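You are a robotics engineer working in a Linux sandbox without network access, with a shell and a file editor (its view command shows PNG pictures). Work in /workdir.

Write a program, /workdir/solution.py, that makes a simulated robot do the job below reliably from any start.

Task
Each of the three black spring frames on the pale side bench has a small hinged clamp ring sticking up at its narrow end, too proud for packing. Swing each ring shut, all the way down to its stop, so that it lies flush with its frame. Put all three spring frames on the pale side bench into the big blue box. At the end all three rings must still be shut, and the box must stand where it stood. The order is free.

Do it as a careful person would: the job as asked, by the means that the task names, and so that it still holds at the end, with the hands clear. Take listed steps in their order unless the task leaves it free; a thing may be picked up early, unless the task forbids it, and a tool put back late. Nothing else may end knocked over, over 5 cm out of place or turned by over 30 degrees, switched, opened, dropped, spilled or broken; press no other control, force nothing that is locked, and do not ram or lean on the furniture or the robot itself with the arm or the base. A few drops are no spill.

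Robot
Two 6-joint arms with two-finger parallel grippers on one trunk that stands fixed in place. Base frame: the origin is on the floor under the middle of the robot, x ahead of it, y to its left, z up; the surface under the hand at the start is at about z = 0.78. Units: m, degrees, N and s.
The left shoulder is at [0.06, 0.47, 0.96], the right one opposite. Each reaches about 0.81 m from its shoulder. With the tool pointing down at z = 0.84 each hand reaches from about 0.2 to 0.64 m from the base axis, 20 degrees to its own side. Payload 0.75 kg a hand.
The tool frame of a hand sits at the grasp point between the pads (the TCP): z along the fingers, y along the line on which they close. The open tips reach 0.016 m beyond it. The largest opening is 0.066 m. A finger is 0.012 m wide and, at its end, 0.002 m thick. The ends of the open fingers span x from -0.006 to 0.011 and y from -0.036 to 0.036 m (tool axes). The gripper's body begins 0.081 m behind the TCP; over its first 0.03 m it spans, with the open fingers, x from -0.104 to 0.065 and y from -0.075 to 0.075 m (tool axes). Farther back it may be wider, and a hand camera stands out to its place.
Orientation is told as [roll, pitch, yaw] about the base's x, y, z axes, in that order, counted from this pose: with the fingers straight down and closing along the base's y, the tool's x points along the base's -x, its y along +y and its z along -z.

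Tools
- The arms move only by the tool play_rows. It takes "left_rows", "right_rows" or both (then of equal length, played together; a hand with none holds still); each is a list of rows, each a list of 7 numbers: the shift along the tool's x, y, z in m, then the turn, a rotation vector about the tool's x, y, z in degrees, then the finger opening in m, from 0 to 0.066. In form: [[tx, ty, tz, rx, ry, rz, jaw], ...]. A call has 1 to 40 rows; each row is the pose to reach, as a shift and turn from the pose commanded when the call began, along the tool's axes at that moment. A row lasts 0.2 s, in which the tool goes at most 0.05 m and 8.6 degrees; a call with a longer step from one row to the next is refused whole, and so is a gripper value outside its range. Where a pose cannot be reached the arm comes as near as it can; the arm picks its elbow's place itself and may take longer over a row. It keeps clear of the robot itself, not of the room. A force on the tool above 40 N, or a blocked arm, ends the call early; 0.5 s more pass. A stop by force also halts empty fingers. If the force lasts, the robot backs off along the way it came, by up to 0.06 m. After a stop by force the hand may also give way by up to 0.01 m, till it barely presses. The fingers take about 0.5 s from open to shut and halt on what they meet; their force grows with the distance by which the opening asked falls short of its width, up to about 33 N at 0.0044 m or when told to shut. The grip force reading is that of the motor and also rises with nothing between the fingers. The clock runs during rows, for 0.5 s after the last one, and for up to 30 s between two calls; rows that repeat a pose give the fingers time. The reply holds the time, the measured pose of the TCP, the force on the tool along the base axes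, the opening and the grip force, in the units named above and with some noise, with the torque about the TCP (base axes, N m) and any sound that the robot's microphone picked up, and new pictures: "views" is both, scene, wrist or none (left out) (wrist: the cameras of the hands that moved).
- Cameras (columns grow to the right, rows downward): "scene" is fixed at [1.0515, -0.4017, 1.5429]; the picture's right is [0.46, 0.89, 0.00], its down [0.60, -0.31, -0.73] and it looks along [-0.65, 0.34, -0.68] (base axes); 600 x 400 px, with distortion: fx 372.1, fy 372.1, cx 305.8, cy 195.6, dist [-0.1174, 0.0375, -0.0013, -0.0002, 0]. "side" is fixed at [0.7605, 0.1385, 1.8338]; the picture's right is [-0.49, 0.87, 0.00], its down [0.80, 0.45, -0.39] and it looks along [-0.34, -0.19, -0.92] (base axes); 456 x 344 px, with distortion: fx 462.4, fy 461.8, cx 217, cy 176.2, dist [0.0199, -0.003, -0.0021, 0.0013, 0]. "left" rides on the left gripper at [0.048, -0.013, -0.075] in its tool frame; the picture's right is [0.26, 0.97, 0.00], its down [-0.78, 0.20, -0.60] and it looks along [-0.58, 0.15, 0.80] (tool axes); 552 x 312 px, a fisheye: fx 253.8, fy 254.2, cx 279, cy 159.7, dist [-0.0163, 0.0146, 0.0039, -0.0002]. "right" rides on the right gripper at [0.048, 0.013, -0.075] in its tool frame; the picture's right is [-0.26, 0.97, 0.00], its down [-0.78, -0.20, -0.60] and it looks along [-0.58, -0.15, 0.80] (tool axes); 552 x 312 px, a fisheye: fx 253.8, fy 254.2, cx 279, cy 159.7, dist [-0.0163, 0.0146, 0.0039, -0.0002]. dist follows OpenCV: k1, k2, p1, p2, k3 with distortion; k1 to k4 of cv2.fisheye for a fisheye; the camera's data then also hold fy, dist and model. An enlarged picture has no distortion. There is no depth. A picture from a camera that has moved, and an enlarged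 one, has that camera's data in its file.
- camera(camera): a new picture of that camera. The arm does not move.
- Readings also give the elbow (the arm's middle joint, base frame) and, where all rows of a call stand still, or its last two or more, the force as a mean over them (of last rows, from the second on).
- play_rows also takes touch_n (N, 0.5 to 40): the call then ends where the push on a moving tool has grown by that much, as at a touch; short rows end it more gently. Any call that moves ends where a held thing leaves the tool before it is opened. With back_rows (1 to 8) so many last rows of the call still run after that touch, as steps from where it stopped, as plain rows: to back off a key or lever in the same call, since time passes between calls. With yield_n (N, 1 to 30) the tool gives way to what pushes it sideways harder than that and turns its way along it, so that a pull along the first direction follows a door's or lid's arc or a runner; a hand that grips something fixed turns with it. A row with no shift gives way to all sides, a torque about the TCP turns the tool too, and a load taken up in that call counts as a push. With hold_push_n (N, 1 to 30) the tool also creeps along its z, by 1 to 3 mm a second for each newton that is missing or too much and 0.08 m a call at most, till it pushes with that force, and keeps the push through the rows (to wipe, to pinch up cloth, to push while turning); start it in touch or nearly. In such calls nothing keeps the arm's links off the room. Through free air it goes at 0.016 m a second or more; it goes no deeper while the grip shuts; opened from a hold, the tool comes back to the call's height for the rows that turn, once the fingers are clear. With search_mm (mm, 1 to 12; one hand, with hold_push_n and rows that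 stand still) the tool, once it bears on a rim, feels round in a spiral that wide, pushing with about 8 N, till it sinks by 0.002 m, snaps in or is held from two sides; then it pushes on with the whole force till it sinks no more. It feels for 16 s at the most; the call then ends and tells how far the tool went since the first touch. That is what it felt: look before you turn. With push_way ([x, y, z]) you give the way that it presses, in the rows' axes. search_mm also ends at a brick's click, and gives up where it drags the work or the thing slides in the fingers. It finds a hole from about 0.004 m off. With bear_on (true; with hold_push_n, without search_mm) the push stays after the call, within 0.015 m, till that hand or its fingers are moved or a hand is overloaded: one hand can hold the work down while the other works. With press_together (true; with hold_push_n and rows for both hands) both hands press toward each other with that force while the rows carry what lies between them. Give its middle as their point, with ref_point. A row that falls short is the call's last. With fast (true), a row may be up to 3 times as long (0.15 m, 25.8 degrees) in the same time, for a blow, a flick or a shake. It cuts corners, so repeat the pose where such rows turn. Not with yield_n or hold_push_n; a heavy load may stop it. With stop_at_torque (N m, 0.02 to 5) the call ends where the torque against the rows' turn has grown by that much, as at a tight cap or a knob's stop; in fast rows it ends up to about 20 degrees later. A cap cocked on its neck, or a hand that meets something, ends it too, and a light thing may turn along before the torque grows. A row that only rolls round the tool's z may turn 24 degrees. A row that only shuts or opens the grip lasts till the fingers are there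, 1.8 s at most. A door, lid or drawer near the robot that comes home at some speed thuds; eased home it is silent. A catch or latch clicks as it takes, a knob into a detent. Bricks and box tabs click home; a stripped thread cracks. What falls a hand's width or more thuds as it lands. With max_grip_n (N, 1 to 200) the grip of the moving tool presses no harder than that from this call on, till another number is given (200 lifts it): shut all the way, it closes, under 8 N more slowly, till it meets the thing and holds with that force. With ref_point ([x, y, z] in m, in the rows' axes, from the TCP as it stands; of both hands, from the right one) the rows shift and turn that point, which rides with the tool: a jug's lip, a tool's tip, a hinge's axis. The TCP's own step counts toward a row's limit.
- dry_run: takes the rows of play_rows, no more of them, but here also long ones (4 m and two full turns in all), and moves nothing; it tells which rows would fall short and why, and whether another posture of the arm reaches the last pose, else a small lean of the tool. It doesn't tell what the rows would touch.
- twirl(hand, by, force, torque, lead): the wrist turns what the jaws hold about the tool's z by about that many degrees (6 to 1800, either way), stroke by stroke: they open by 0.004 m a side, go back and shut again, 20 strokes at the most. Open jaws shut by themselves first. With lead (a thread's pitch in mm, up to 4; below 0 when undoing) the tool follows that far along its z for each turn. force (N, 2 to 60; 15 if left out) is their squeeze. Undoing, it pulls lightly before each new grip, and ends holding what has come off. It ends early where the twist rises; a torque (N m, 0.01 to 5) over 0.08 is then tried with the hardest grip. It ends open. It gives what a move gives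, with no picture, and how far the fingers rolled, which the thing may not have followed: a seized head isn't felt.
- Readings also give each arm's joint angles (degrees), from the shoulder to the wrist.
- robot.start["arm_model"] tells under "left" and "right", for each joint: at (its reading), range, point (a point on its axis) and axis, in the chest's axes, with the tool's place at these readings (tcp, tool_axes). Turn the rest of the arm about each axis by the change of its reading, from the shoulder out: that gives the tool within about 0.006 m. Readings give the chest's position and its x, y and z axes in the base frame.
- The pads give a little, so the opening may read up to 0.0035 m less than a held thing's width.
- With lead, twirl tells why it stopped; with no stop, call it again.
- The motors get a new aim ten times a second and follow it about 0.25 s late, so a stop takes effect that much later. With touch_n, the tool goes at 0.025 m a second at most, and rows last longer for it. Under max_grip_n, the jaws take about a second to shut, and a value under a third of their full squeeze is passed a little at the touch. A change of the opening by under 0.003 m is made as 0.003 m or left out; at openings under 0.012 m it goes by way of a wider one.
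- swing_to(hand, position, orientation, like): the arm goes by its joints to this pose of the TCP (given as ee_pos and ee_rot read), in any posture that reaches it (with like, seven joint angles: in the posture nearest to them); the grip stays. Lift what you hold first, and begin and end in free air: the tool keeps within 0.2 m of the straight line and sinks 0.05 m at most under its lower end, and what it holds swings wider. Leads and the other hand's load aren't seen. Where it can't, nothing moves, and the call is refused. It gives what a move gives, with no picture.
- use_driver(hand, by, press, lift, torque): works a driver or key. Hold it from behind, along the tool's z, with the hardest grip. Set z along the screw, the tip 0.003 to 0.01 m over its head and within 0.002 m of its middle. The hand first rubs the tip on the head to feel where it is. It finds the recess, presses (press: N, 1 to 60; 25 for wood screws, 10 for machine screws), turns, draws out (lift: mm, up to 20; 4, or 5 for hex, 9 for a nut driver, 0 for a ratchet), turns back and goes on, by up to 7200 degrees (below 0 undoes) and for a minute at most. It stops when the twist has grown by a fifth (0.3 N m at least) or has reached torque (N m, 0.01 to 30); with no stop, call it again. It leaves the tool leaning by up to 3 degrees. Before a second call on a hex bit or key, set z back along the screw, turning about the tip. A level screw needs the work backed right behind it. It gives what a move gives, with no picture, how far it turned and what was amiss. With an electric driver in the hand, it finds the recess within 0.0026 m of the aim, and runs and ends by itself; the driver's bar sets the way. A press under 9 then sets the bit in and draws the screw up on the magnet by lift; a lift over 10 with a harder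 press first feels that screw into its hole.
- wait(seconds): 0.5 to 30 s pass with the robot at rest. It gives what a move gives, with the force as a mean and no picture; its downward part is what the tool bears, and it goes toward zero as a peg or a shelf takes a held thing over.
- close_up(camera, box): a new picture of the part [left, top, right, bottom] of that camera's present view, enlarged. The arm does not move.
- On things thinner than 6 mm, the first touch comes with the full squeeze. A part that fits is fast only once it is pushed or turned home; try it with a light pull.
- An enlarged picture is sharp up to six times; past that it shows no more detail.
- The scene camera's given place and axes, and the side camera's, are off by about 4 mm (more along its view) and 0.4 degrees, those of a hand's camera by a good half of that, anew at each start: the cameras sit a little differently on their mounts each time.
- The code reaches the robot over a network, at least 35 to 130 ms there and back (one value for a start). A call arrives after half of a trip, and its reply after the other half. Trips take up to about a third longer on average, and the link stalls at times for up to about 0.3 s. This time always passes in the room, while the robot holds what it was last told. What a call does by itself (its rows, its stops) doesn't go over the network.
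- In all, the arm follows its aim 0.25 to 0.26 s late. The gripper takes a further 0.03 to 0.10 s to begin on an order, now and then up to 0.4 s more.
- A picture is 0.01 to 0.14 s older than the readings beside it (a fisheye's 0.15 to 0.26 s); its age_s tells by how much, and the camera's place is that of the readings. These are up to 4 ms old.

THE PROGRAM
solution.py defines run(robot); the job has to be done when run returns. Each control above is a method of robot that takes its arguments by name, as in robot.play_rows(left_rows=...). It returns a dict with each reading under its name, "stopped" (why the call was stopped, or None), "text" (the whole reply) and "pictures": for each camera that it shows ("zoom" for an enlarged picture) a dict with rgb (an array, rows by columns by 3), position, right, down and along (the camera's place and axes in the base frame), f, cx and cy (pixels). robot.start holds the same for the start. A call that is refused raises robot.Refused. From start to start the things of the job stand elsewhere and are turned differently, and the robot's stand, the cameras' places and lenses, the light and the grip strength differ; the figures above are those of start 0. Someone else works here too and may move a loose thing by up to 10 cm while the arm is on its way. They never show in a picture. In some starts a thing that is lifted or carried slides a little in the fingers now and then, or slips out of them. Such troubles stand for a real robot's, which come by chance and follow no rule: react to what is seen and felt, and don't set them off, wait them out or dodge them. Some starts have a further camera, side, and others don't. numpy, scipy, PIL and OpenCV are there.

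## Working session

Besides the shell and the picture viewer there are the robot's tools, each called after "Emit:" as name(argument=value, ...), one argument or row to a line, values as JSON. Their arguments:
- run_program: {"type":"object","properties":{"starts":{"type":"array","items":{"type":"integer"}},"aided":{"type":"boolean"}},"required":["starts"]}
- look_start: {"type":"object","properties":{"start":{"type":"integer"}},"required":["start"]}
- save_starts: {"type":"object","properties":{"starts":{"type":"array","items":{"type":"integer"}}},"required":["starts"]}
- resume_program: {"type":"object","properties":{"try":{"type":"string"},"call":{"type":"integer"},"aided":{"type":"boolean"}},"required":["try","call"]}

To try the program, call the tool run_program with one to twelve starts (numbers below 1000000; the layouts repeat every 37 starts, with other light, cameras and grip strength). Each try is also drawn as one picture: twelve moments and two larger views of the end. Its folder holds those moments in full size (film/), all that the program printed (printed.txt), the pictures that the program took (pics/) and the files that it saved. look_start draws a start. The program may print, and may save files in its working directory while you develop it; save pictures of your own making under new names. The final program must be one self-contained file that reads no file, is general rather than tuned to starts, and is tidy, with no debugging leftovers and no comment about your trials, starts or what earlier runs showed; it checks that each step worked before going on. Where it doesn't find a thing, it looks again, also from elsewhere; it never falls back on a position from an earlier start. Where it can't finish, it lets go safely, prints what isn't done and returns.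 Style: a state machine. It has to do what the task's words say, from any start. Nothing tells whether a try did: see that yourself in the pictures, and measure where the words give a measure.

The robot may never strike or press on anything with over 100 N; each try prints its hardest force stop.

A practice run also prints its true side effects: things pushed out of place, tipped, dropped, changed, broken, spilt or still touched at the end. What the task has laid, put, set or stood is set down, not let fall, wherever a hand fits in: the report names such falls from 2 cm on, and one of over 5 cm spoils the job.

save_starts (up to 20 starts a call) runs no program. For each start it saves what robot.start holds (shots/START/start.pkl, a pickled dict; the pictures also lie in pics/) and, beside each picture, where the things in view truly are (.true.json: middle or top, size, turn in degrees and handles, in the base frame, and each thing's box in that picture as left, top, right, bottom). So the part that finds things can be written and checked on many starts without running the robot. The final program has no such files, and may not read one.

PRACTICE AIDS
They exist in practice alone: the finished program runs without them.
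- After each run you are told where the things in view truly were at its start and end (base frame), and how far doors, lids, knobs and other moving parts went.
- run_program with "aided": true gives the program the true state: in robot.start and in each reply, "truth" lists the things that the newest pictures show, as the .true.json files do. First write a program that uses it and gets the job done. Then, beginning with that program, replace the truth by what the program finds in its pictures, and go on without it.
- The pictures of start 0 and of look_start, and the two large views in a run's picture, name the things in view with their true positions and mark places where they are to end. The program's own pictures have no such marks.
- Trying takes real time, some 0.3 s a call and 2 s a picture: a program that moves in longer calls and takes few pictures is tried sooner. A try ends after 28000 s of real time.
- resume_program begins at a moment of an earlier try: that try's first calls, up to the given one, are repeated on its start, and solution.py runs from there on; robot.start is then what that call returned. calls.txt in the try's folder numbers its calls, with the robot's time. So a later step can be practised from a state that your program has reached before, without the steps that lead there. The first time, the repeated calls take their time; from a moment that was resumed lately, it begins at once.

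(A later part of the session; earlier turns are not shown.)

```bash
cd /workdir && cat src/0_debug.py src/a_geom.py src/b_vision.py
```

```text
import numpy as np, time as _t
np.set_printoptions(precision=2, suppress=True, linewidth=220)
_T0=_t.time()
def note(*a): print(*[f'{x:.1f}' if isinstance(x,float) else x for x in a],file=open('log.txt','a'))
def clock(): return f"wall {_t.time()-_T0:.0f} cpu {_t.process_time():.0f} at {_t.strftime('%H:%M:%S')}"
def _xy(g): return apply(g.place, PIVOT * (0, 0, 1))[:2]
def desc(g): return f"({_xy(g)[0]*1000:.1f} {_xy(g)[1]*1000:.1f} {g.place[2,3]*1000:.1f}) yaw {yaw_of(g.place):.1f} tilt {tilt_of(g.place):.1f} ring {g.ring:.1f} sup {g.support:.2f} vis {g.visible:.2f}"
_N=[0]
def true_things(r):
    out=''
    for t in r.get('truth') or []:
        if t['centre'][1]<0.58:
            c=' '.join(f'{1000*v:.0f}' for v in t['centre'])
            if t['name']=='seat post clamp': out+=f" ring {t['now']}|"
            elif 'frame' in t['name']: out+=f" {t['name'][-3:]} {c} y{t['yaw']:.0f} t{t['tilt']}|"
    if out==_N[0]: return 'same'
    _N[0]=out
    return out
import itertools
from contextlib import suppress
from dataclasses import dataclass
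from functools import cached_property

import cv2
import numpy as np
from scipy.interpolate import PchipInterpolator
from scipy.linalg import block_diag
from scipy.ndimage import map_coordinates
from scipy.spatial import ConvexHull, cKDTree
from scipy.spatial.transform import Rotation

MM = 0.001
BENCH_Z = 0.78
TOOL_DOWN = np.diag([-1.0, 1.0, -1.0])


# ---------------------------------------------------------------- poses

def pose(position=(0, 0, 0), rotation=np.eye(3)):
    """A 4 x 4 pose, or an array of them."""
    matrix = np.zeros((*np.broadcast_shapes(np.shape(position)[:-1], rotation.shape[:-2]), 4, 4))
    matrix[..., :3, :3], matrix[..., :3, 3], matrix[..., 3, 3] = rotation, position, 1
    return matrix


def about(axis, radians):
    """The rotation about axis 0, 1 or 2 for one angle or an array of them."""
    i, j = (axis + 1) % 3, (axis + 2) % 3
    matrix = np.zeros((*np.shape(radians), 3, 3))
    matrix[..., axis, axis] = 1
    matrix[..., i, i] = matrix[..., j, j] = np.cos(radians)
    matrix[..., j, i], matrix[..., i, j] = np.sin(radians), -np.sin(radians)
    return matrix


def turn(axes, degrees):
    return Rotation.from_euler(axes, degrees, degrees=True).as_matrix()


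def upright(x, y, yaw, z=BENCH_Z):
    return pose(np.stack(np.broadcast_arrays(x, y, z), axis=-1), about(2, np.radians(yaw)))


def inverse(matrix):
    return np.linalg.inv(matrix)


def apply(matrix, points):
    """Points carried by one pose, or by each of an array of poses."""
    origin = matrix[:3, 3] if matrix.ndim == 2 else matrix[..., None, :3, 3]
    return np.asarray(points) @ np.swapaxes(matrix[..., :3, :3], -1, -2) + origin


def raised(matrix, height):
    return pose((0, 0, height)) @ matrix


def rotation_vector(rotation):
    return Rotation.from_matrix(rotation).as_rotvec(degrees=True)


def from_vector(degrees):
    return Rotation.from_rotvec(degrees, degrees=True).as_matrix()


def yaw_of(matrix):
    return np.degrees(np.arctan2(matrix[..., 1, 0] - matrix[..., 0, 1], matrix[..., 0, 0] + matrix[..., 1, 1]))


def tilt_of(matrix):
    return np.degrees(np.arccos(np.clip(matrix[..., 2, 2], -1, 1)))


def wrap(degrees):
    return (degrees + 180) % 360 - 180


def gap(a, b):
    """Distance and angle between two poses."""
    return (np.linalg.norm(a[:3, 3] - b[:3, 3]),
            np.linalg.norm(rotation_vector(a[:3, :3].T @ b[:3, :3])))


def blend(a, b, share):
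    change = rotation_vector(a[:3, :3].T @ b[:3, :3])
    return pose(a[:3, 3] + share * (b[:3, 3] - a[:3, 3]), a[:3, :3] @ from_vector(share * change))


def polyline(corners, spacing):
    corners = np.asarray(corners, float)
    return np.vstack([np.linspace(a, b, int(np.linalg.norm(b - a) / spacing) + 2)
                      for a, b in zip(corners, corners[1:])])


# ---------------------------------------------------------------- the spring frame
# Its own axes: x along the hinge, y toward the narrow end, z up from its feet.
# The shape is a union of small spheres, rows of (x, y, z, radius).

PIVOT = np.array([0.0, 14.0, 74.0]) * MM
RING_UP = 85.0
# A frame rests in one of two attitudes: on its feet, or on its back, on the hinge's discs and the wide end's caps.
ON_FEET, ON_BACK = pose(), pose((0, -13 * MM, 81.6 * MM), turn("yx", (180, 15)))
SPRINGS = np.array([[33.1, 59.3], [-33.1, 59.3], [55.1, -59.1], [-55.1, -59.1]]) * MM
SPRING_PHASES = (141, 316, 90, 267)
COIL_TURNS = (0, 0.5, 0.75, 1, 1.25, 1.5, 2, 2.5, 3, 3.25, 3.5, 3.75, 4, 4.5)
COIL_RADII = (5.9, 5.9, 8.0, 13.5, 17.7, 19.6, 21.1, 21.4, 20.9, 19.4, 15.6, 8.9, 5.9, 5.7)
COIL_HEIGHTS = (1.0, 1.0, 1.0, 2.8, 6.0, 11.0, 22.6, 34.9, 46.6, 51.8, 55.4, 57.1, 56.5, 55.6)
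RAIL = np.array([[47.0, -62.0, 64.1], [23.6, -38.7, 67.7], [22.6, -13.8, 70.8],
                 [22.8, 32.5, 70.4], [25.8, 58.2, 61.6]])


def spheres(centres, radius):
    return np.c_[centres, np.full(len(centres), radius)] * MM


def circle(radius, start=0, end=360, spacing=1.5):
    angles = np.radians(np.arange(start, end, np.degrees(spacing / radius)))
    return radius * np.c_[np.cos(angles), np.sin(angles)]


def body_shape():
    parts = []
    turns = np.linspace(0, COIL_TURNS[-1], 300)
    radii = PchipInterpolator(COIL_TURNS, COIL_RADII)(turns)
    heights = PchipInterpolator(COIL_TURNS, COIL_HEIGHTS)(turns)
    for (x, y), phase in zip(SPRINGS / MM, SPRING_PHASES):
        angles = 2 * np.pi * turns + np.radians(phase)
        parts.append(spheres(np.c_[x + radii * np.cos(angles), y + radii * np.sin(angles), heights], 2))
        for radius, z in ((8.0, 64.1), (4.0, 65.5), (4.5, 60.0)):
            cap = circle(radius) + (x, y)
            parts.append(spheres(np.c_[cap, np.full(len(cap), z)], 2))
    across = np.linspace(-1, 1, 70)
    parts.append(spheres(np.c_[47 * across, 10.9 * across ** 2 - 66, np.full(70, 59.6)], 2))
    parts.append(spheres(polyline([(-29, 64.2, 60.6), (29, 64.2, 60.6)], 1.5), 2))
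    parts.append(spheres(polyline([(-38, 14, 74), (38, 14, 74)], 2), 4))
    for side in (-1, 1):
        parts.append(spheres(polyline(RAIL * (side, 1, 1), 1.5), 2.8))
        for x in (21.5, 23.9):
            parts.append(spheres(polyline([(side * x, -5, 70.7), (side * x, 29, 70.5)], 2), 4))
        for x, radius in ((14.5, 11.8), (17.5, 11.8), (20.5, 11.8), (23.5, 11.8), (26.5, 11.8),
                          (28.5, 9.5), (31, 5.3), (33.5, 5.3), (36, 5.3), (39.2, 1.9)):
            disc = circle(radius, spacing=2) + PIVOT[1:] / MM
            parts.append(spheres(np.c_[np.full(len(disc), side * x), disc], 2))
    return np.vstack(parts)


def ring_shape():
    """The shut ring, counted from the pivot."""
    band = circle(13.9, -55, 235, 1.2) + (0, 21.6)
    lugs = polyline([(9.3, -8), (9.3, 10)], 1.5)
    outline = np.vstack([band, lugs, lugs * (-1, 1)])
    return np.vstack([spheres(np.c_[outline, np.full(len(outline), z)], 1)
                      for z in np.linspace(-9.3, 9.3, 13)])


BODY, RING = body_shape(), ring_shape()
RADII = np.r_[BODY[:, 3], RING[:, 3]]
RADIUS_GROUPS = [np.flatnonzero(RADII == radius) for radius in np.unique(RADII)]


def attitude_of(place):
    return ON_FEET if tilt_of(place) < 90 else ON_BACK


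def frame_points(ring_angle):
    return np.vstack([BODY[:, :3], RING[:, :3] @ turn("x", ring_angle).T + PIVOT])


# ---------------------------------------------------------------- pictures

class View:
    """One picture with its camera."""

    def __init__(self, picture):
        self.rgb = np.asarray(picture["rgb"])
        self.size = np.array(self.rgb.shape[1::-1])
        self.pose = pose(picture["position"], np.c_[picture["right"], picture["down"], picture["along"]])
        self.focal = np.array([picture["f"], picture.get("fy", picture["f"])])
        self.centre = np.array([picture["cx"], picture["cy"]])
        self.fisheye = picture.get("model") == "fisheye"
        self.dist = picture.get("dist", np.zeros(5))

    def project(self, points):
        """Pixels of these points, and the pixels per metre at each."""
        local = (np.atleast_2d(points) - self.pose[:3, 3]) @ self.pose[:3, :3]
        distance = np.linalg.norm(local, axis=1)
        if self.fisheye:
            off_axis = np.hypot(local[:, 0], local[:, 1]) + 1e-12
            angle = np.arctan2(off_axis, local[:, 2])
            bent = angle * np.polyval([*self.dist[3::-1], 1], np.minimum(angle, 1.6) ** 2)
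            flat = local[:, :2] * (bent / off_axis)[:, None]
            scale = self.focal[0] / distance
        else:
            depth = np.maximum(local[:, 2], 1e-3)
            x, y = local[:, 0] / depth, local[:, 1] / depth
            k1, k2, p1, p2, k3 = self.dist
            r2 = np.minimum(x * x + y * y, 2.0)
            gain = 1 + r2 * (k1 + r2 * (k2 + r2 * k3))
            flat = np.c_[x * gain + 2 * p1 * x * y + p2 * (r2 + 2 * x * x),
                         y * gain + p1 * (r2 + 2 * y * y) + 2 * p2 * x * y]
            scale = self.focal[0] * np.sqrt(distance / depth) / depth
        return flat * self.focal + self.centre, scale

    def shows(self, pixels, border=0):
        return np.all((pixels >= border) & (pixels <= self.size - 1 - border), axis=1)

    def sample(self, image, pixels, outside=0.0):
        values = np.full(len(pixels), outside, np.float32)
        seen = self.shows(pixels)
        columns, rows = np.round(pixels[seen]).astype(int).T
        values[seen] = image[rows, columns]
        return values

    @cached_property
    def brightness(self):
        return cv2.GaussianBlur(self.rgb.max(axis=2).astype(np.float32), (0, 0), 0.6)

    def darkness(self, width):
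        """How much darker than its surroundings each thin thing is (0 to 1), and where that tells."""
        width = int(np.clip(width, 7, 121)) | 1
        kernel = cv2.getStructuringElement(cv2.MORPH_ELLIPSE, (width, width))
        ground = cv2.morphologyEx(self.brightness, cv2.MORPH_CLOSE, kernel)
        lit = ground > 0.45 * np.percentile(ground, 85)
        return np.clip((1 - self.brightness / (ground + 1)) / 0.6, 0, 1) * lit, lit

    @cached_property
    def edges(self):
        """Sub-pixel outline points of dark things, with normals toward the bright side."""
        window = np.ones((7, 7), np.uint8)
        high, low = cv2.dilate(self.brightness, window), cv2.erode(self.brightness, window)
        level = self.brightness - (high + low) / 2
        strong = (low < 0.6 * high) & (high - low > 0.2 * np.percentile(self.brightness, 85))
        return crossings(level, strong, self.brightness)

    @cached_property
    def blueness(self):
        """Excess of blue over green with the colour cast taken out, and that as a share of both."""
        _, green, blue = cv2.split(cv2.GaussianBlur(self.rgb.astype(np.float32), (0, 0), 0.8))
        pale = green >= np.percentile(green, 90)
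        green *= np.clip(np.median(blue[pale] / (green[pale] + 1)), 0.8, 1.12)
        return blue - green, (blue - green) / (blue + green + 16)

    def expose_for_blue(self):
        """Cuts off what is brighter than most of the box, so that its shaded inside counts as lit."""
        blue = self.brightness[self.blueness[1] > 0.11]
        self.brightness = np.minimum(self.brightness, np.percentile(blue, 75) if blue.size else 255)

    @cached_property
    def blue_edges(self):
        """Sub-pixel outline points of blue things, with normals toward the blue side."""
        excess, share = self.blueness
        window = np.ones((7, 7), np.uint8)
        level = excess - (cv2.dilate(excess, window) + cv2.erode(excess, window)) / 2
        return crossings(level, (cv2.dilate(share, window) > 0.11) & (cv2.erode(share, window) < 0.06), excess)


def crossings(level, allowed, image):
    """Where level changes sign, and the direction in which image rises there."""
    slope = np.dstack([cv2.Sobel(image, cv2.CV_32F, 1, 0), cv2.Sobel(image, cv2.CV_32F, 0, 1)])
    points, normals = [], []
    for step, here, there in (((0, 1), level[:-1, :-1], level[1:, :-1]),
                              ((1, 0), level[:-1, :-1], level[:-1, 1:])):
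        rows, columns = np.nonzero((here * there < 0) & allowed[:-1, :-1])
        share = here[rows, columns] / (here[rows, columns] - there[rows, columns])
        points.append(np.c_[columns, rows] + share[:, None] * step)
        normals.append(slope[rows, columns] + slope[rows + step[1], columns + step[0]])
    normals = np.vstack(normals)
    return np.vstack(points), normals / (np.linalg.norm(normals, axis=1, keepdims=True) + 1e-9)


# ---------------------------------------------------------------- fitting a model

MIDDLE = np.array([0, 0, 0.05])


def nudged(place, change):
    """A thing's pose shifted by change[:3] and turned by change[3:6] about its middle."""
    centre = apply(place, MIDDLE)
    rotation = from_vector(change[3:6])
    return pose(centre + change[:3] - rotation @ centre, rotation) @ place


def change_between(a, b):
    return np.r_[apply(b, MIDDLE) - apply(a, MIDDLE), rotation_vector(b[:3, :3] @ a[:3, :3].T)]


def fitting_step(slopes, error, gate, change, freedom):
    """A robust Gauss-Newton step, and the covariance that the picture leaves of the pose."""
    weighted = slopes / (1 + (2 * error / gate) ** 2)
    firmness = weighted @ slopes.T
    step = np.linalg.solve(firmness / gate ** 2 + np.diag(freedom ** -2.0),
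                           weighted @ error / gate ** 2 + change / freedom ** 2)
    vague = np.diag(np.repeat([0.3, 60], 3) ** -2.0)
    return step, np.linalg.inv(firmness[:6, :6] * min(1, 100 / (len(error) + 1)) + vague)


# ---------------------------------------------------------------- finding frames

# How far a fit may stray from its guess: in x, y, z, in the turn about each, and in the ring's angle.
FREE_FIT = np.array([0.03, 0.03, 0.03, 6, 6, 10, 20])
KNOWN_RING_FIT = np.array([0.03, 0.03, 0.03, 6, 6, 10, 0.1])
STANDING_FIT = np.array([0.03, 0.03, 0.002, 0.3, 0.3, 10, 20])
PROBES = BODY[np.unique(np.round(BODY[:, :3] / 0.008), axis=0, return_index=True)[1], :3]


@dataclass
class Sighting:
    place: np.ndarray
    ring: float
    support: float = 0.0    # share of the visible outline that lies on an edge of the picture
    visible: float = 0.0    # share of the outline that can be seen at all
    spread: np.ndarray = None

    @property
    def likely(self):
        """Good enough to tell that a frame is there, though not to measure it."""
        return self.support > 0.35 and self.visible > 0.25

    @property
    def sure(self):
        """Good enough for a frame that is expected there, and may be half hidden by the fingers."""
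        return self.support > 0.5 and self.visible > 0.25

    @property
    def certain(self):
        """Good enough for a frame that was not known to be there."""
        return self.support > 0.7 and self.visible > 0.45


def search_frames(view, low, high, count, floor, attitude):
    """The likeliest poses of resting frames whose middles lie between two corners."""
    pitch, rim, layer, probes = 0.003, 36, 0.008, apply(attitude, PROBES)
    xs, ys = (np.arange(a - rim * pitch, b + rim * pitch, pitch) for a, b in zip(low, high))
    grid = np.stack(np.meshgrid(xs, ys, indexing="ij"), axis=-1).reshape(-1, 2)
    nearest = np.clip(view.pose[:2, 3], low, high)
    dark, _ = view.darkness(0.04 * view.project([*nearest, floor + 0.07])[1][0])
    layers = []
    for z in np.arange(0, probes[:, 2].max() + layer, layer):
        pixels, _ = view.project(np.c_[grid, np.full(len(grid), floor + z)])
        plan = view.sample(dark, pixels).reshape(len(xs), len(ys))
        layers.append(cv2.GaussianBlur(plan, (0, 0), 0.9) - 0.9 * cv2.GaussianBlur(plan, (0, 0), 6))
    shape = np.array([len(xs), len(ys)]) - 2 * rim
    best, best_yaw = np.full(shape, -1.0, np.float32), np.zeros(shape)
    for yaw in range(0, 360, 5):
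        cells = np.round(probes @ turn("z", yaw).T / (pitch, pitch, layer)).astype(int) + (rim, rim, 0)
        score = np.zeros(shape, np.float32)
        for i, j, k in cells:
            score += layers[k][i:i + shape[0], j:j + shape[1]]
        best_yaw[score > best] = yaw
        best = np.maximum(best, score)
    found = []
    for _ in range(count):
        i, j = np.unravel_index(np.argmax(best), shape)
        if best[i, j] < 0.04 * len(PROBES):
            break
        found.append(upright(xs[i + rim], ys[j + rim], best_yaw[i, j], floor) @ attitude)
        best[max(i - 8, 0):i + 9, max(j - 8, 0):j + 9] = -1
    return found


def nearest_spheres(pixels, radii, points):
    """For each point its distance from the frame's outline and the sphere that forms it there."""
    distance, index = np.full(len(points), np.inf), np.zeros(len(points), int)
    for group in RADIUS_GROUPS:
        reach, member = cKDTree(pixels[group]).query(points)
        reach -= radii[group[member]]
        closer = reach < distance
        distance[closer], index[closer] = reach[closer], group[member[closer]]
    return distance, index


def silhouette(view, place, ring, part=slice(None)):
    pixels, scale = view.project(apply(place, frame_points(ring)[part]))
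    mask = np.zeros(view.rgb.shape[:2], np.uint8)
    seen = view.shows(pixels, -20)
    for (u, v), radius in zip(np.round(pixels[seen] * 16), (scale * RADII[part])[seen] * 16):
        cv2.circle(mask, (int(u), int(v)), int(radius), 1, -1, cv2.LINE_8, 4)
    return mask


def fit_frame(view, place, ring, freedom=FREE_FIT, gates=(8, 8, 6, 6, 5, 4, 4, 3, 3, 2, 2, 1.5, 1.5, 1.2)):
    """Moves the model till its outline lies on the picture's edges."""
    def model(change, index=slice(None)):
        local = frame_points(ring + change[6])[index]
        pixels, scale = view.project(apply(nudged(place, change), local))
        return pixels, scale * RADII[index]

    change, steps = np.zeros(7), np.diag([1e-4] * 3 + [0.05] * 4)
    pixels, _ = model(change)
    per_mm = view.project(apply(place, MIDDLE))[1][0] * MM
    points, normals = view.edges
    near = cKDTree(pixels[::5]).query(points)[0] < 20 * per_mm
    thin = max(1, near.sum() // 2000)
    points, normals = points[near][::thin], normals[near][::thin]
    if len(points) < 60:
        return Sighting(place, ring)
    for gate in gates:
        gate = max(gate * per_mm, 1.2)
        pixels, radii = model(change)
        error, index = nearest_spheres(pixels, radii, points)
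        outward = points - pixels[index]
        facing = np.sum(outward * normals, axis=1) > 0.5 * np.linalg.norm(outward, axis=1)
        used = facing & (np.abs(error) < gate)
        error, index, targets = error[used], index[used], points[used]
        slopes = []
        for step in steps:
            pixels, radii = model(change + step, index)
            slopes.append((np.linalg.norm(targets - pixels, axis=1) - radii - error) / step.sum())
        step, spread = fitting_step(np.array(slopes), error, gate, change, freedom)
        change -= 1.3 * step
    place, ring = nudged(place, change), ring + change[6]
    return Sighting(place, ring, *judge(view, place, ring), spread)


def judge(view, place, ring):
    """A sighting's support and its visible share."""
    mask = silhouette(view, place, ring).astype(np.float32)
    soft = cv2.GaussianBlur(mask, (0, 0), 0.7)
    outline, inward = crossings(soft - 0.5, np.ones(mask.shape, bool), soft)
    pixels, scale = view.project(apply(place, PROBES))
    _, lit = view.darkness(0.04 * scale.mean())
    clear = view.sample(cv2.erode(lit.astype(np.uint8), np.ones((5, 5))), outline) > 0
    points, normals = view.edges
    if clear.sum() < 60 or not len(points):
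        return 0.0, 0.0
    distance, index = cKDTree(points).query(outline[clear])
    met = (distance < max(1.3, 0.8 * MM * scale.mean())) & (np.sum(normals[index] * inward[clear], axis=1) < -0.5)
    return met.mean(), clear.mean() * view.shows(pixels).mean()


def ring_angle(view, place):
    """The ring's angle that best explains the dark pixels round the hinge."""
    dark, lit = view.darkness(0.05 * view.project(apply(place, PIVOT))[1][0])
    evidence = (dark - 0.5) * lit * (1 - silhouette(view, place, 0, slice(len(BODY))))
    angles = np.arange(-4, 105, 6.0)
    scores = [np.sum(evidence * silhouette(view, place, angle, slice(len(BODY), None))) for angle in angles]
    return angles[np.argmax(scores)]


def sight_frame(view, guess, ring):
    """Pose and ring angle of a frame that is within a centimetre or so of the guess."""
    rough = fit_frame(view, guess, ring)
    if rough.support < 0.35 or attitude_of(guess) is ON_BACK:
        return rough
    return fit_frame(view, rough.place, ring_angle(view, rough.place), FREE_FIT, (3, 2, 2, 1.5, 1.5, 1.2, 1, 1))


def sight_frames(view, low, high, count, floor=BENCH_Z, attitude=ON_FEET):
    """All frames that this picture shows between two corners, the surest first."""
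    def vacant(place):
        return all(spacing(other.place, place) > -0.025 for other in found)

    found = []
    for guess in search_frames(view, low, high, 3 * count + 1, floor, attitude):
        if len(found) < count and vacant(guess):
            sighting = sight_frame(view, guess, RING_UP if attitude is ON_FEET else 0)
            if sighting.certain and vacant(sighting.place):
                found.append(sighting)
    return found
```

```bash
cd /workdir && cat src/d_arm.py src/d_survey.py src/e_control.py
```

```text
# ---------------------------------------------------------------- the arms

OPEN = 0.066
ELBOW_OFFSET = 11.23
JOINT_HIGH = np.array([120, 66, 165, 150, 121, 168])
JOINT_LOW = np.array([-120, -60, 46, -150, 14, -168])
STRETCHED_LOW = np.array([-120, -60, 23, -150, 14, -168])    # only to reach into the box
LIFTING_SHOULDER = 42.0     # farther out, the shoulder's friction may keep it from lifting a frame


def slack(joints, low=JOINT_LOW):
    """How many degrees the joints keep from their limits."""
    return np.minimum(joints - low, JOINT_HIGH - joints).min(axis=-1)


class Linkage:
    """Kinematics of one arm. Joints: swing, shoulder, elbow, forearm roll, wrist bend, wrist roll.
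    Each truly stands at its reading plus its offset."""

    def __init__(self, model, chest, offsets=np.zeros(6)):
        self.offsets = offsets
        shoulder, elbow, wrist = (np.array(model["point"][k]) for k in (1, 3, 5))
        self.shoulder = shoulder + chest
        self.upper = np.linalg.norm(elbow - shoulder)
        self.fore = np.linalg.norm(wrist - elbow)
        self.hand = np.linalg.norm(model["tcp"] - wrist)

    def solve(self, tools):
        """The joints for one tool pose or an array of them; out of reach, the elbow is beyond its limit."""
        axes = tools[..., :3, :3]
        x, y, z = np.moveaxis(tools[..., :3, 3] - self.hand * axes[..., 2] - self.shoulder, -1, 0)
        bend = (x * x + y * y + z * z - self.upper ** 2 - self.fore ** 2) / (2 * self.upper * self.fore)
        bend = np.maximum(np.arccos(np.clip(bend, -1, 1)), np.radians(STRETCHED_LOW[2] - ELBOW_OFFSET - 4))
        lean = np.arctan2(np.hypot(x, y), z) - np.arctan2(self.fore * np.sin(bend),
                                                          self.upper + self.fore * np.cos(bend))
        swing = np.arctan2(y, x)
        wrist = np.swapaxes(about(2, swing) @ about(1, lean + bend), -1, -2) @ axes
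        joints = np.degrees(np.stack([swing, lean, bend, np.arctan2(wrist[..., 1, 2], wrist[..., 0, 2]),
                                      np.arccos(np.clip(wrist[..., 2, 2], -1, 1)),
                                      np.arctan2(wrist[..., 2, 1], -wrist[..., 2, 0])], axis=-1))
        return joints + (0, -ELBOW_OFFSET, ELBOW_OFFSET, 0, 0, 0) - self.offsets

    def chain(self, joints):
        """Poses of forearm and wrist, both at the wrist's axis, and of the tool."""
        swing, shoulder, elbow, roll, bend, spin = np.moveaxis(np.radians(joints + self.offsets), -1, 0)
        upper = about(2, swing) @ about(1, shoulder + np.radians(ELBOW_OFFSET))
        fore = about(2, swing) @ about(1, shoulder + elbow) @ about(2, roll)
        wrist = fore @ about(1, bend)
        centre = self.shoulder + self.upper * upper[..., 2] + self.fore * fore[..., 2]
        return (pose(centre, fore), pose(centre, wrist),
                pose(centre + self.hand * wrist[..., 2], wrist @ about(2, spin)))

    def tool(self, joints):
        return self.chain(joints)[2]

    def with_shoulder(self, joints, shoulder, point):
        """Nearly the same posture at another shoulder angle, with a point in the tool's axes kept in place."""
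        marks = point + np.vstack([np.zeros(3), 0.01 * np.eye(3), -0.01 * np.eye(3)])
        wanted, steps = apply(self.tool(joints), marks), np.delete(np.eye(6), 1, axis=0)
        joints = np.r_[joints[0], shoulder, joints[2:]]
        for _ in range(3):
            misses = apply(self.tool(np.vstack([joints, joints + 0.1 * steps])), marks) - wanted
            slopes = (misses[1:] - misses[0]).reshape(5, -1) / 0.1
            joints -= np.linalg.lstsq(slopes.T, misses[0].ravel(), rcond=None)[0] @ steps
        return joints


# ---------------------------------------------------------------- where things truly are

# Standard deviations: of the joints' offsets and the camera's mount, of a sighting, and of a thing's x, y, yaw.
ARM_ERRORS = np.r_[1, 0.8, 0.8, 3, 2, 5, np.full(3, 2.5 * MM), np.full(3, 0.2)]
SIGHT_ERRORS = np.repeat([0.5 * MM, 0.25], 3)
ROUGH, LOST = np.array([0.01, 0.01, 3]), np.array([0.1, 0.1, 60])
UNLIKELY = 30.0     # squared misfit, in standard deviations, from which a sighting is not believed


class Survey:
    """A Kalman filter over each arm's errors (joint offsets, camera mount) and each thing's x, y, yaw."""

    def __init__(self):
        self.state, self.spread = np.zeros(0), np.zeros((0, 0))

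    def enter(self, errors):
        index = len(self.state) + np.arange(len(errors))
        self.state = np.r_[self.state, np.zeros(len(errors))]
        self.spread = np.pad(self.spread, (0, len(errors)))
        self.loosen(index, errors)
        return index

    def loosen(self, index, errors):
        self.spread[index, index] += errors ** 2

    def weigh(self, index, misfit, noise):
        """Takes in a misfit, a function of these states, unless it is too unlikely."""
        start, prior = self.state[index], self.spread[np.ix_(index, index)]
        steps, guess = np.diag(np.sqrt(np.diag(prior)) / 100), start
        for _ in range(3):
            error = misfit(guess)
            slopes = np.array([(misfit(guess + step) - error) / step.sum() for step in steps]).T
            error -= slopes @ (guess - start)
            weight = np.linalg.inv(slopes @ prior @ slopes.T + noise)
            gain = self.spread[:, index] @ slopes.T @ weight
            guess = start - gain[index] @ error
        self.surprise = error @ weight @ error
        if self.surprise > 30:
            return False
        self.state -= gain @ error
        self.spread -= gain @ slopes @ self.spread[index]
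        self.spread = (self.spread + self.spread.T) / 2
        return True


class Thing:
    """Something that rests in a known attitude at a known height."""

    def __init__(self, survey, place, errors):
        self.survey, self.index = survey, survey.enter(errors)
        self.put(place)
        self.z = BENCH_Z

    @property
    def place(self):
        return self.place_for(self.survey.state[self.index])

    def place_for(self, state):
        return upright(*state, self.z) @ self.attitude

    def put(self, place):
        self.attitude = attitude_of(place)
        footing = place @ inverse(self.attitude)
        self.survey.state[self.index], self.z = (*footing[:2, 3], yaw_of(footing)), footing[2, 3]

    def moved_to(self, place):
        self.survey.loosen(self.index, LOST)
        self.put(place)

    def seen(self, view, sighting):
        """Takes in a sighting by a hand's camera; tells whether it fits a resting thing."""
        def misfit(state):
            expected = view.pose @ inverse(view.camera_for(state[:-3])) @ self.place_for(state[-3:])
            return change_between(expected, sighting.place)

        distance = gap(view.pose, sighting.place)[0]
        noise = sighting.spread + np.diag(SIGHT_ERRORS ** 2) * max(1, distance / 0.25) ** 2
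        index = np.r_[view.index, self.index]
        if self.survey.weigh(index, misfit, noise):
            return True
        self.survey.loosen(self.index, LOST)
        return self.survey.weigh(index, misfit, noise) or self.survey.weigh(index, misfit, 16 * noise)


class Frame(Thing):
    def __init__(self, survey, place):
        super().__init__(survey, place, LOST)
        self.ring, self.presses, self.shut = RING_UP * (self.attitude is ON_FEET), 0, False
        self.boxed, self.doubtful = False, False    # doubtful: let go in the box, but not seen standing there


class HandView(View):
    """A picture of a hand's camera, placed as the survey has it."""

    def __init__(self, picture, arm):
        super().__init__(picture)
        self.index, self.linkage, self.joints = arm.index, arm.as_read, arm.joints
        self.mount = inverse(self.linkage.tool(self.joints)) @ self.pose
        self.pose = self.camera_for(arm.survey.state[self.index])

    def camera_for(self, errors):
        return self.linkage.tool(self.joints + errors[:6]) @ pose(errors[6:9], from_vector(errors[9:])) @ self.mount


# ---------------------------------------------------------------- driving an arm

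ROW_SHIFT, ROW_TURN, ROWS_PER_CALL = 0.046, 8.0, 40


def steps_between(a, b, shift, angle):
    distance, turned = gap(a, b)
    count = int(max(1, np.ceil(distance / shift), np.ceil(turned / angle)))
    return [blend(a, b, k / count) for k in range(1, count + 1)]


def stretched(joints):
    """Then friction alone can read as a force that stops the arm, above all while the shoulder lifts slowly."""
    return joints[2] < JOINT_LOW[2] + 3


class Arm:
    """Drives one arm along joint paths, leading each joint by as much as friction holds it back."""

    def __init__(self, robot, name, survey):
        self.robot, self.name, self.survey, self.reading = robot, name, survey, robot.start
        self.side = 1 if name == "left" else -1
        self.index = survey.enter(ARM_ERRORS)
        self.model = robot.start["arm_model"][name], np.array(robot.start["chest position"])
        self.as_read = Linkage(*self.model)
        self.command, self.jaw = self.read_tool, OPEN
        self.held = None        # the pose of a held frame in the tool's axes
        self.mount = inverse(self.read_tool) @ View(robot.start["pictures"][name]).pose
        self.rest = self.as_read.solve(pose((0.3, self.as_read.shoulder[1], 1.16), TOOL_DOWN))
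        self.way = np.ones(6, int)      # for each joint, whether it last rose
        self.learnt = np.zeros((2, 6))  # corrections of the lags
        self.lifting_shoulder = LIFTING_SHOULDER

    def read(self, what):
        return self.reading[f"{self.name}_{what}"]

    @property
    def read_tool(self):
        return pose(self.read("ee_pos"), turn("xyz", self.read("ee_rot")) @ TOOL_DOWN)

    @property
    def joints(self):
        return self.as_read.solve(self.read_tool)

    @property
    def linkage(self):
        return Linkage(*self.model, self.survey.state[self.index[:6]])

    @property
    def tool(self):
        """Where the tool truly is, as far as the survey knows."""
        return self.linkage.tool(self.joints)

    def look(self):
        reply = self.robot.camera(camera=self.name)
        note("     T", reply.get("t"), true_things(reply))
        return HandView(reply["pictures"][self.name], self)

    def reach(self, joints):
        return np.linalg.norm(apply(self.as_read.tool(joints), (0, 0, -0.1))[:2] - self.as_read.shoulder[:2])

    def lags(self, joints):
        """Where the joints come to rest beside their command, after falling and after rising in angle."""
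        reach = self.reach(joints)
        friction = np.array([(0.2, 0.35 + 4.2 * reach, 0.85, 0.17, 0.25, 0.18),
                             (-0.15, 1.4 * reach - 0.46, -0.05, -0.19, -0.2, -0.16)])
        sag = np.array([(0, 2.0 * reach, 0.1, 0, 0, 0), (0, 0.8 * reach, 0.1, 0, 0, 0)])
        return friction + sag * (self.held is not None) + self.learnt

    def swing(self, joints):
        """Goes to these joints by an absolute command, so that the commanded pose is known afterwards."""
        self.command = self.as_read.tool(joints - self.lags(joints).mean(axis=0))
        angles = Rotation.from_matrix(self.command[:3, :3] @ TOOL_DOWN).as_euler("xyz", degrees=True)
        for _ in range(3):
            self.reading = self.robot.swing_to(hand=self.name, position=self.command[:3, 3].tolist(),
                                               orientation=angles.tolist(), like=list(self.read("joint angles")))
            if not self.reading["stopped"]:
                return
            note("SWINGSTOP", self.reading["t"], self.reading["stopped"])

    def play(self, commands):
        """Sends these commanded poses as rows; tells why they were stopped, if they were."""
        for first in range(0, len(commands), ROWS_PER_CALL):
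            batch = commands[first:first + ROWS_PER_CALL]
            moves = [inverse(self.command) @ command for command in batch]
            rows = [[*move[:3, 3].tolist(), *rotation_vector(move[:3, :3]).tolist(), self.jaw] for move in moves]
            self.reading = self.robot.play_rows(**{f"{self.name}_rows": rows})
            self.command = batch[-1]
            if reason := self.reading["stopped"]:
                note("STOP", self.reading["t"], reason, self.read("contact_force"), self.joints, self.way)
                self.swing(self.joints)
                return reason
        return None

    def leading(self, path):
        """The commands that take the joints along a path, and hold them at its end."""
        commands, turning_point = [self.command], self.joints
        for joints in path:
            moved = np.abs(joints - turning_point) > 0.1
            self.way = np.where(moved, joints > turning_point, self.way)
            turning_point = np.where(moved, joints, turning_point)
            command = self.as_read.tool(joints - self.lags(joints)[self.way, range(6)])
            commands += steps_between(commands[-1], command, ROW_SHIFT, ROW_TURN)
        return commands[1:] + commands[-1:]

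    def follow(self, path):
        """One row for each set of joints in the path; tells whether nothing but friction stopped them."""
        for _ in range(4):
            reason = self.play(self.leading(path))
            far_out = self.joints[1] > LIFTING_SHOULDER or self.joints[2] < JOINT_LOW[2] + 11
            if not reason or "force" not in reason or not far_out:
                return not reason
            if self.miss(path[-1]) < 8 * MM:
                return True
            ahead = path[np.argmin(span(self.joints, path)):]
            path = ahead[(len(ahead) - 1) % 2::2]
        return False

    def miss(self, joints):
        return gap(self.read_tool, self.as_read.tool(joints))[0]

    def learn(self, joints):
        """Takes in by how much a move through free air has missed these joints."""
        note("   lag", self.name, int(self.held is not None), self.way, self.joints, self.joints - joints + self.learnt[self.way, range(6)], "miss", (self.read_tool - self.as_read.tool(joints))[:3, 3] / MM, self.read("contact_force"))
        self.learnt[self.way, range(6)] += 0.7 * np.clip(self.joints - joints, -1, 1)

    def settle(self, joints, tolerance):
        """Works off what is left of the way to these joints, in free air."""
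        for _ in range(3):
            self.learn(joints)
            if self.miss(joints) < tolerance or stretched(joints) or not self.follow(joints[None]):
                return

    def setting(self, place, least=-np.inf, most=np.inf):
        """The joints that put the held frame there, in a stretched arm with the shoulder's angle limited."""
        joints = self.linkage.solve(place @ inverse(self.held))
        if not stretched(joints):
            return joints
        return self.linkage.with_shoulder(joints, np.clip(joints[1], least, most), self.held[:3, 3])

    def grip(self, jaw):
        self.jaw = jaw
        self.play([self.command])

    def line(self, tools, step):
        """The joint path along straight lines from here through these tool poses."""
        corners = [self.tool, *tools]
        poses = [tool for a, b in zip(corners, corners[1:]) for tool in steps_between(a, b, step, 5)]
        return self.linkage.solve(np.array(poses))
```

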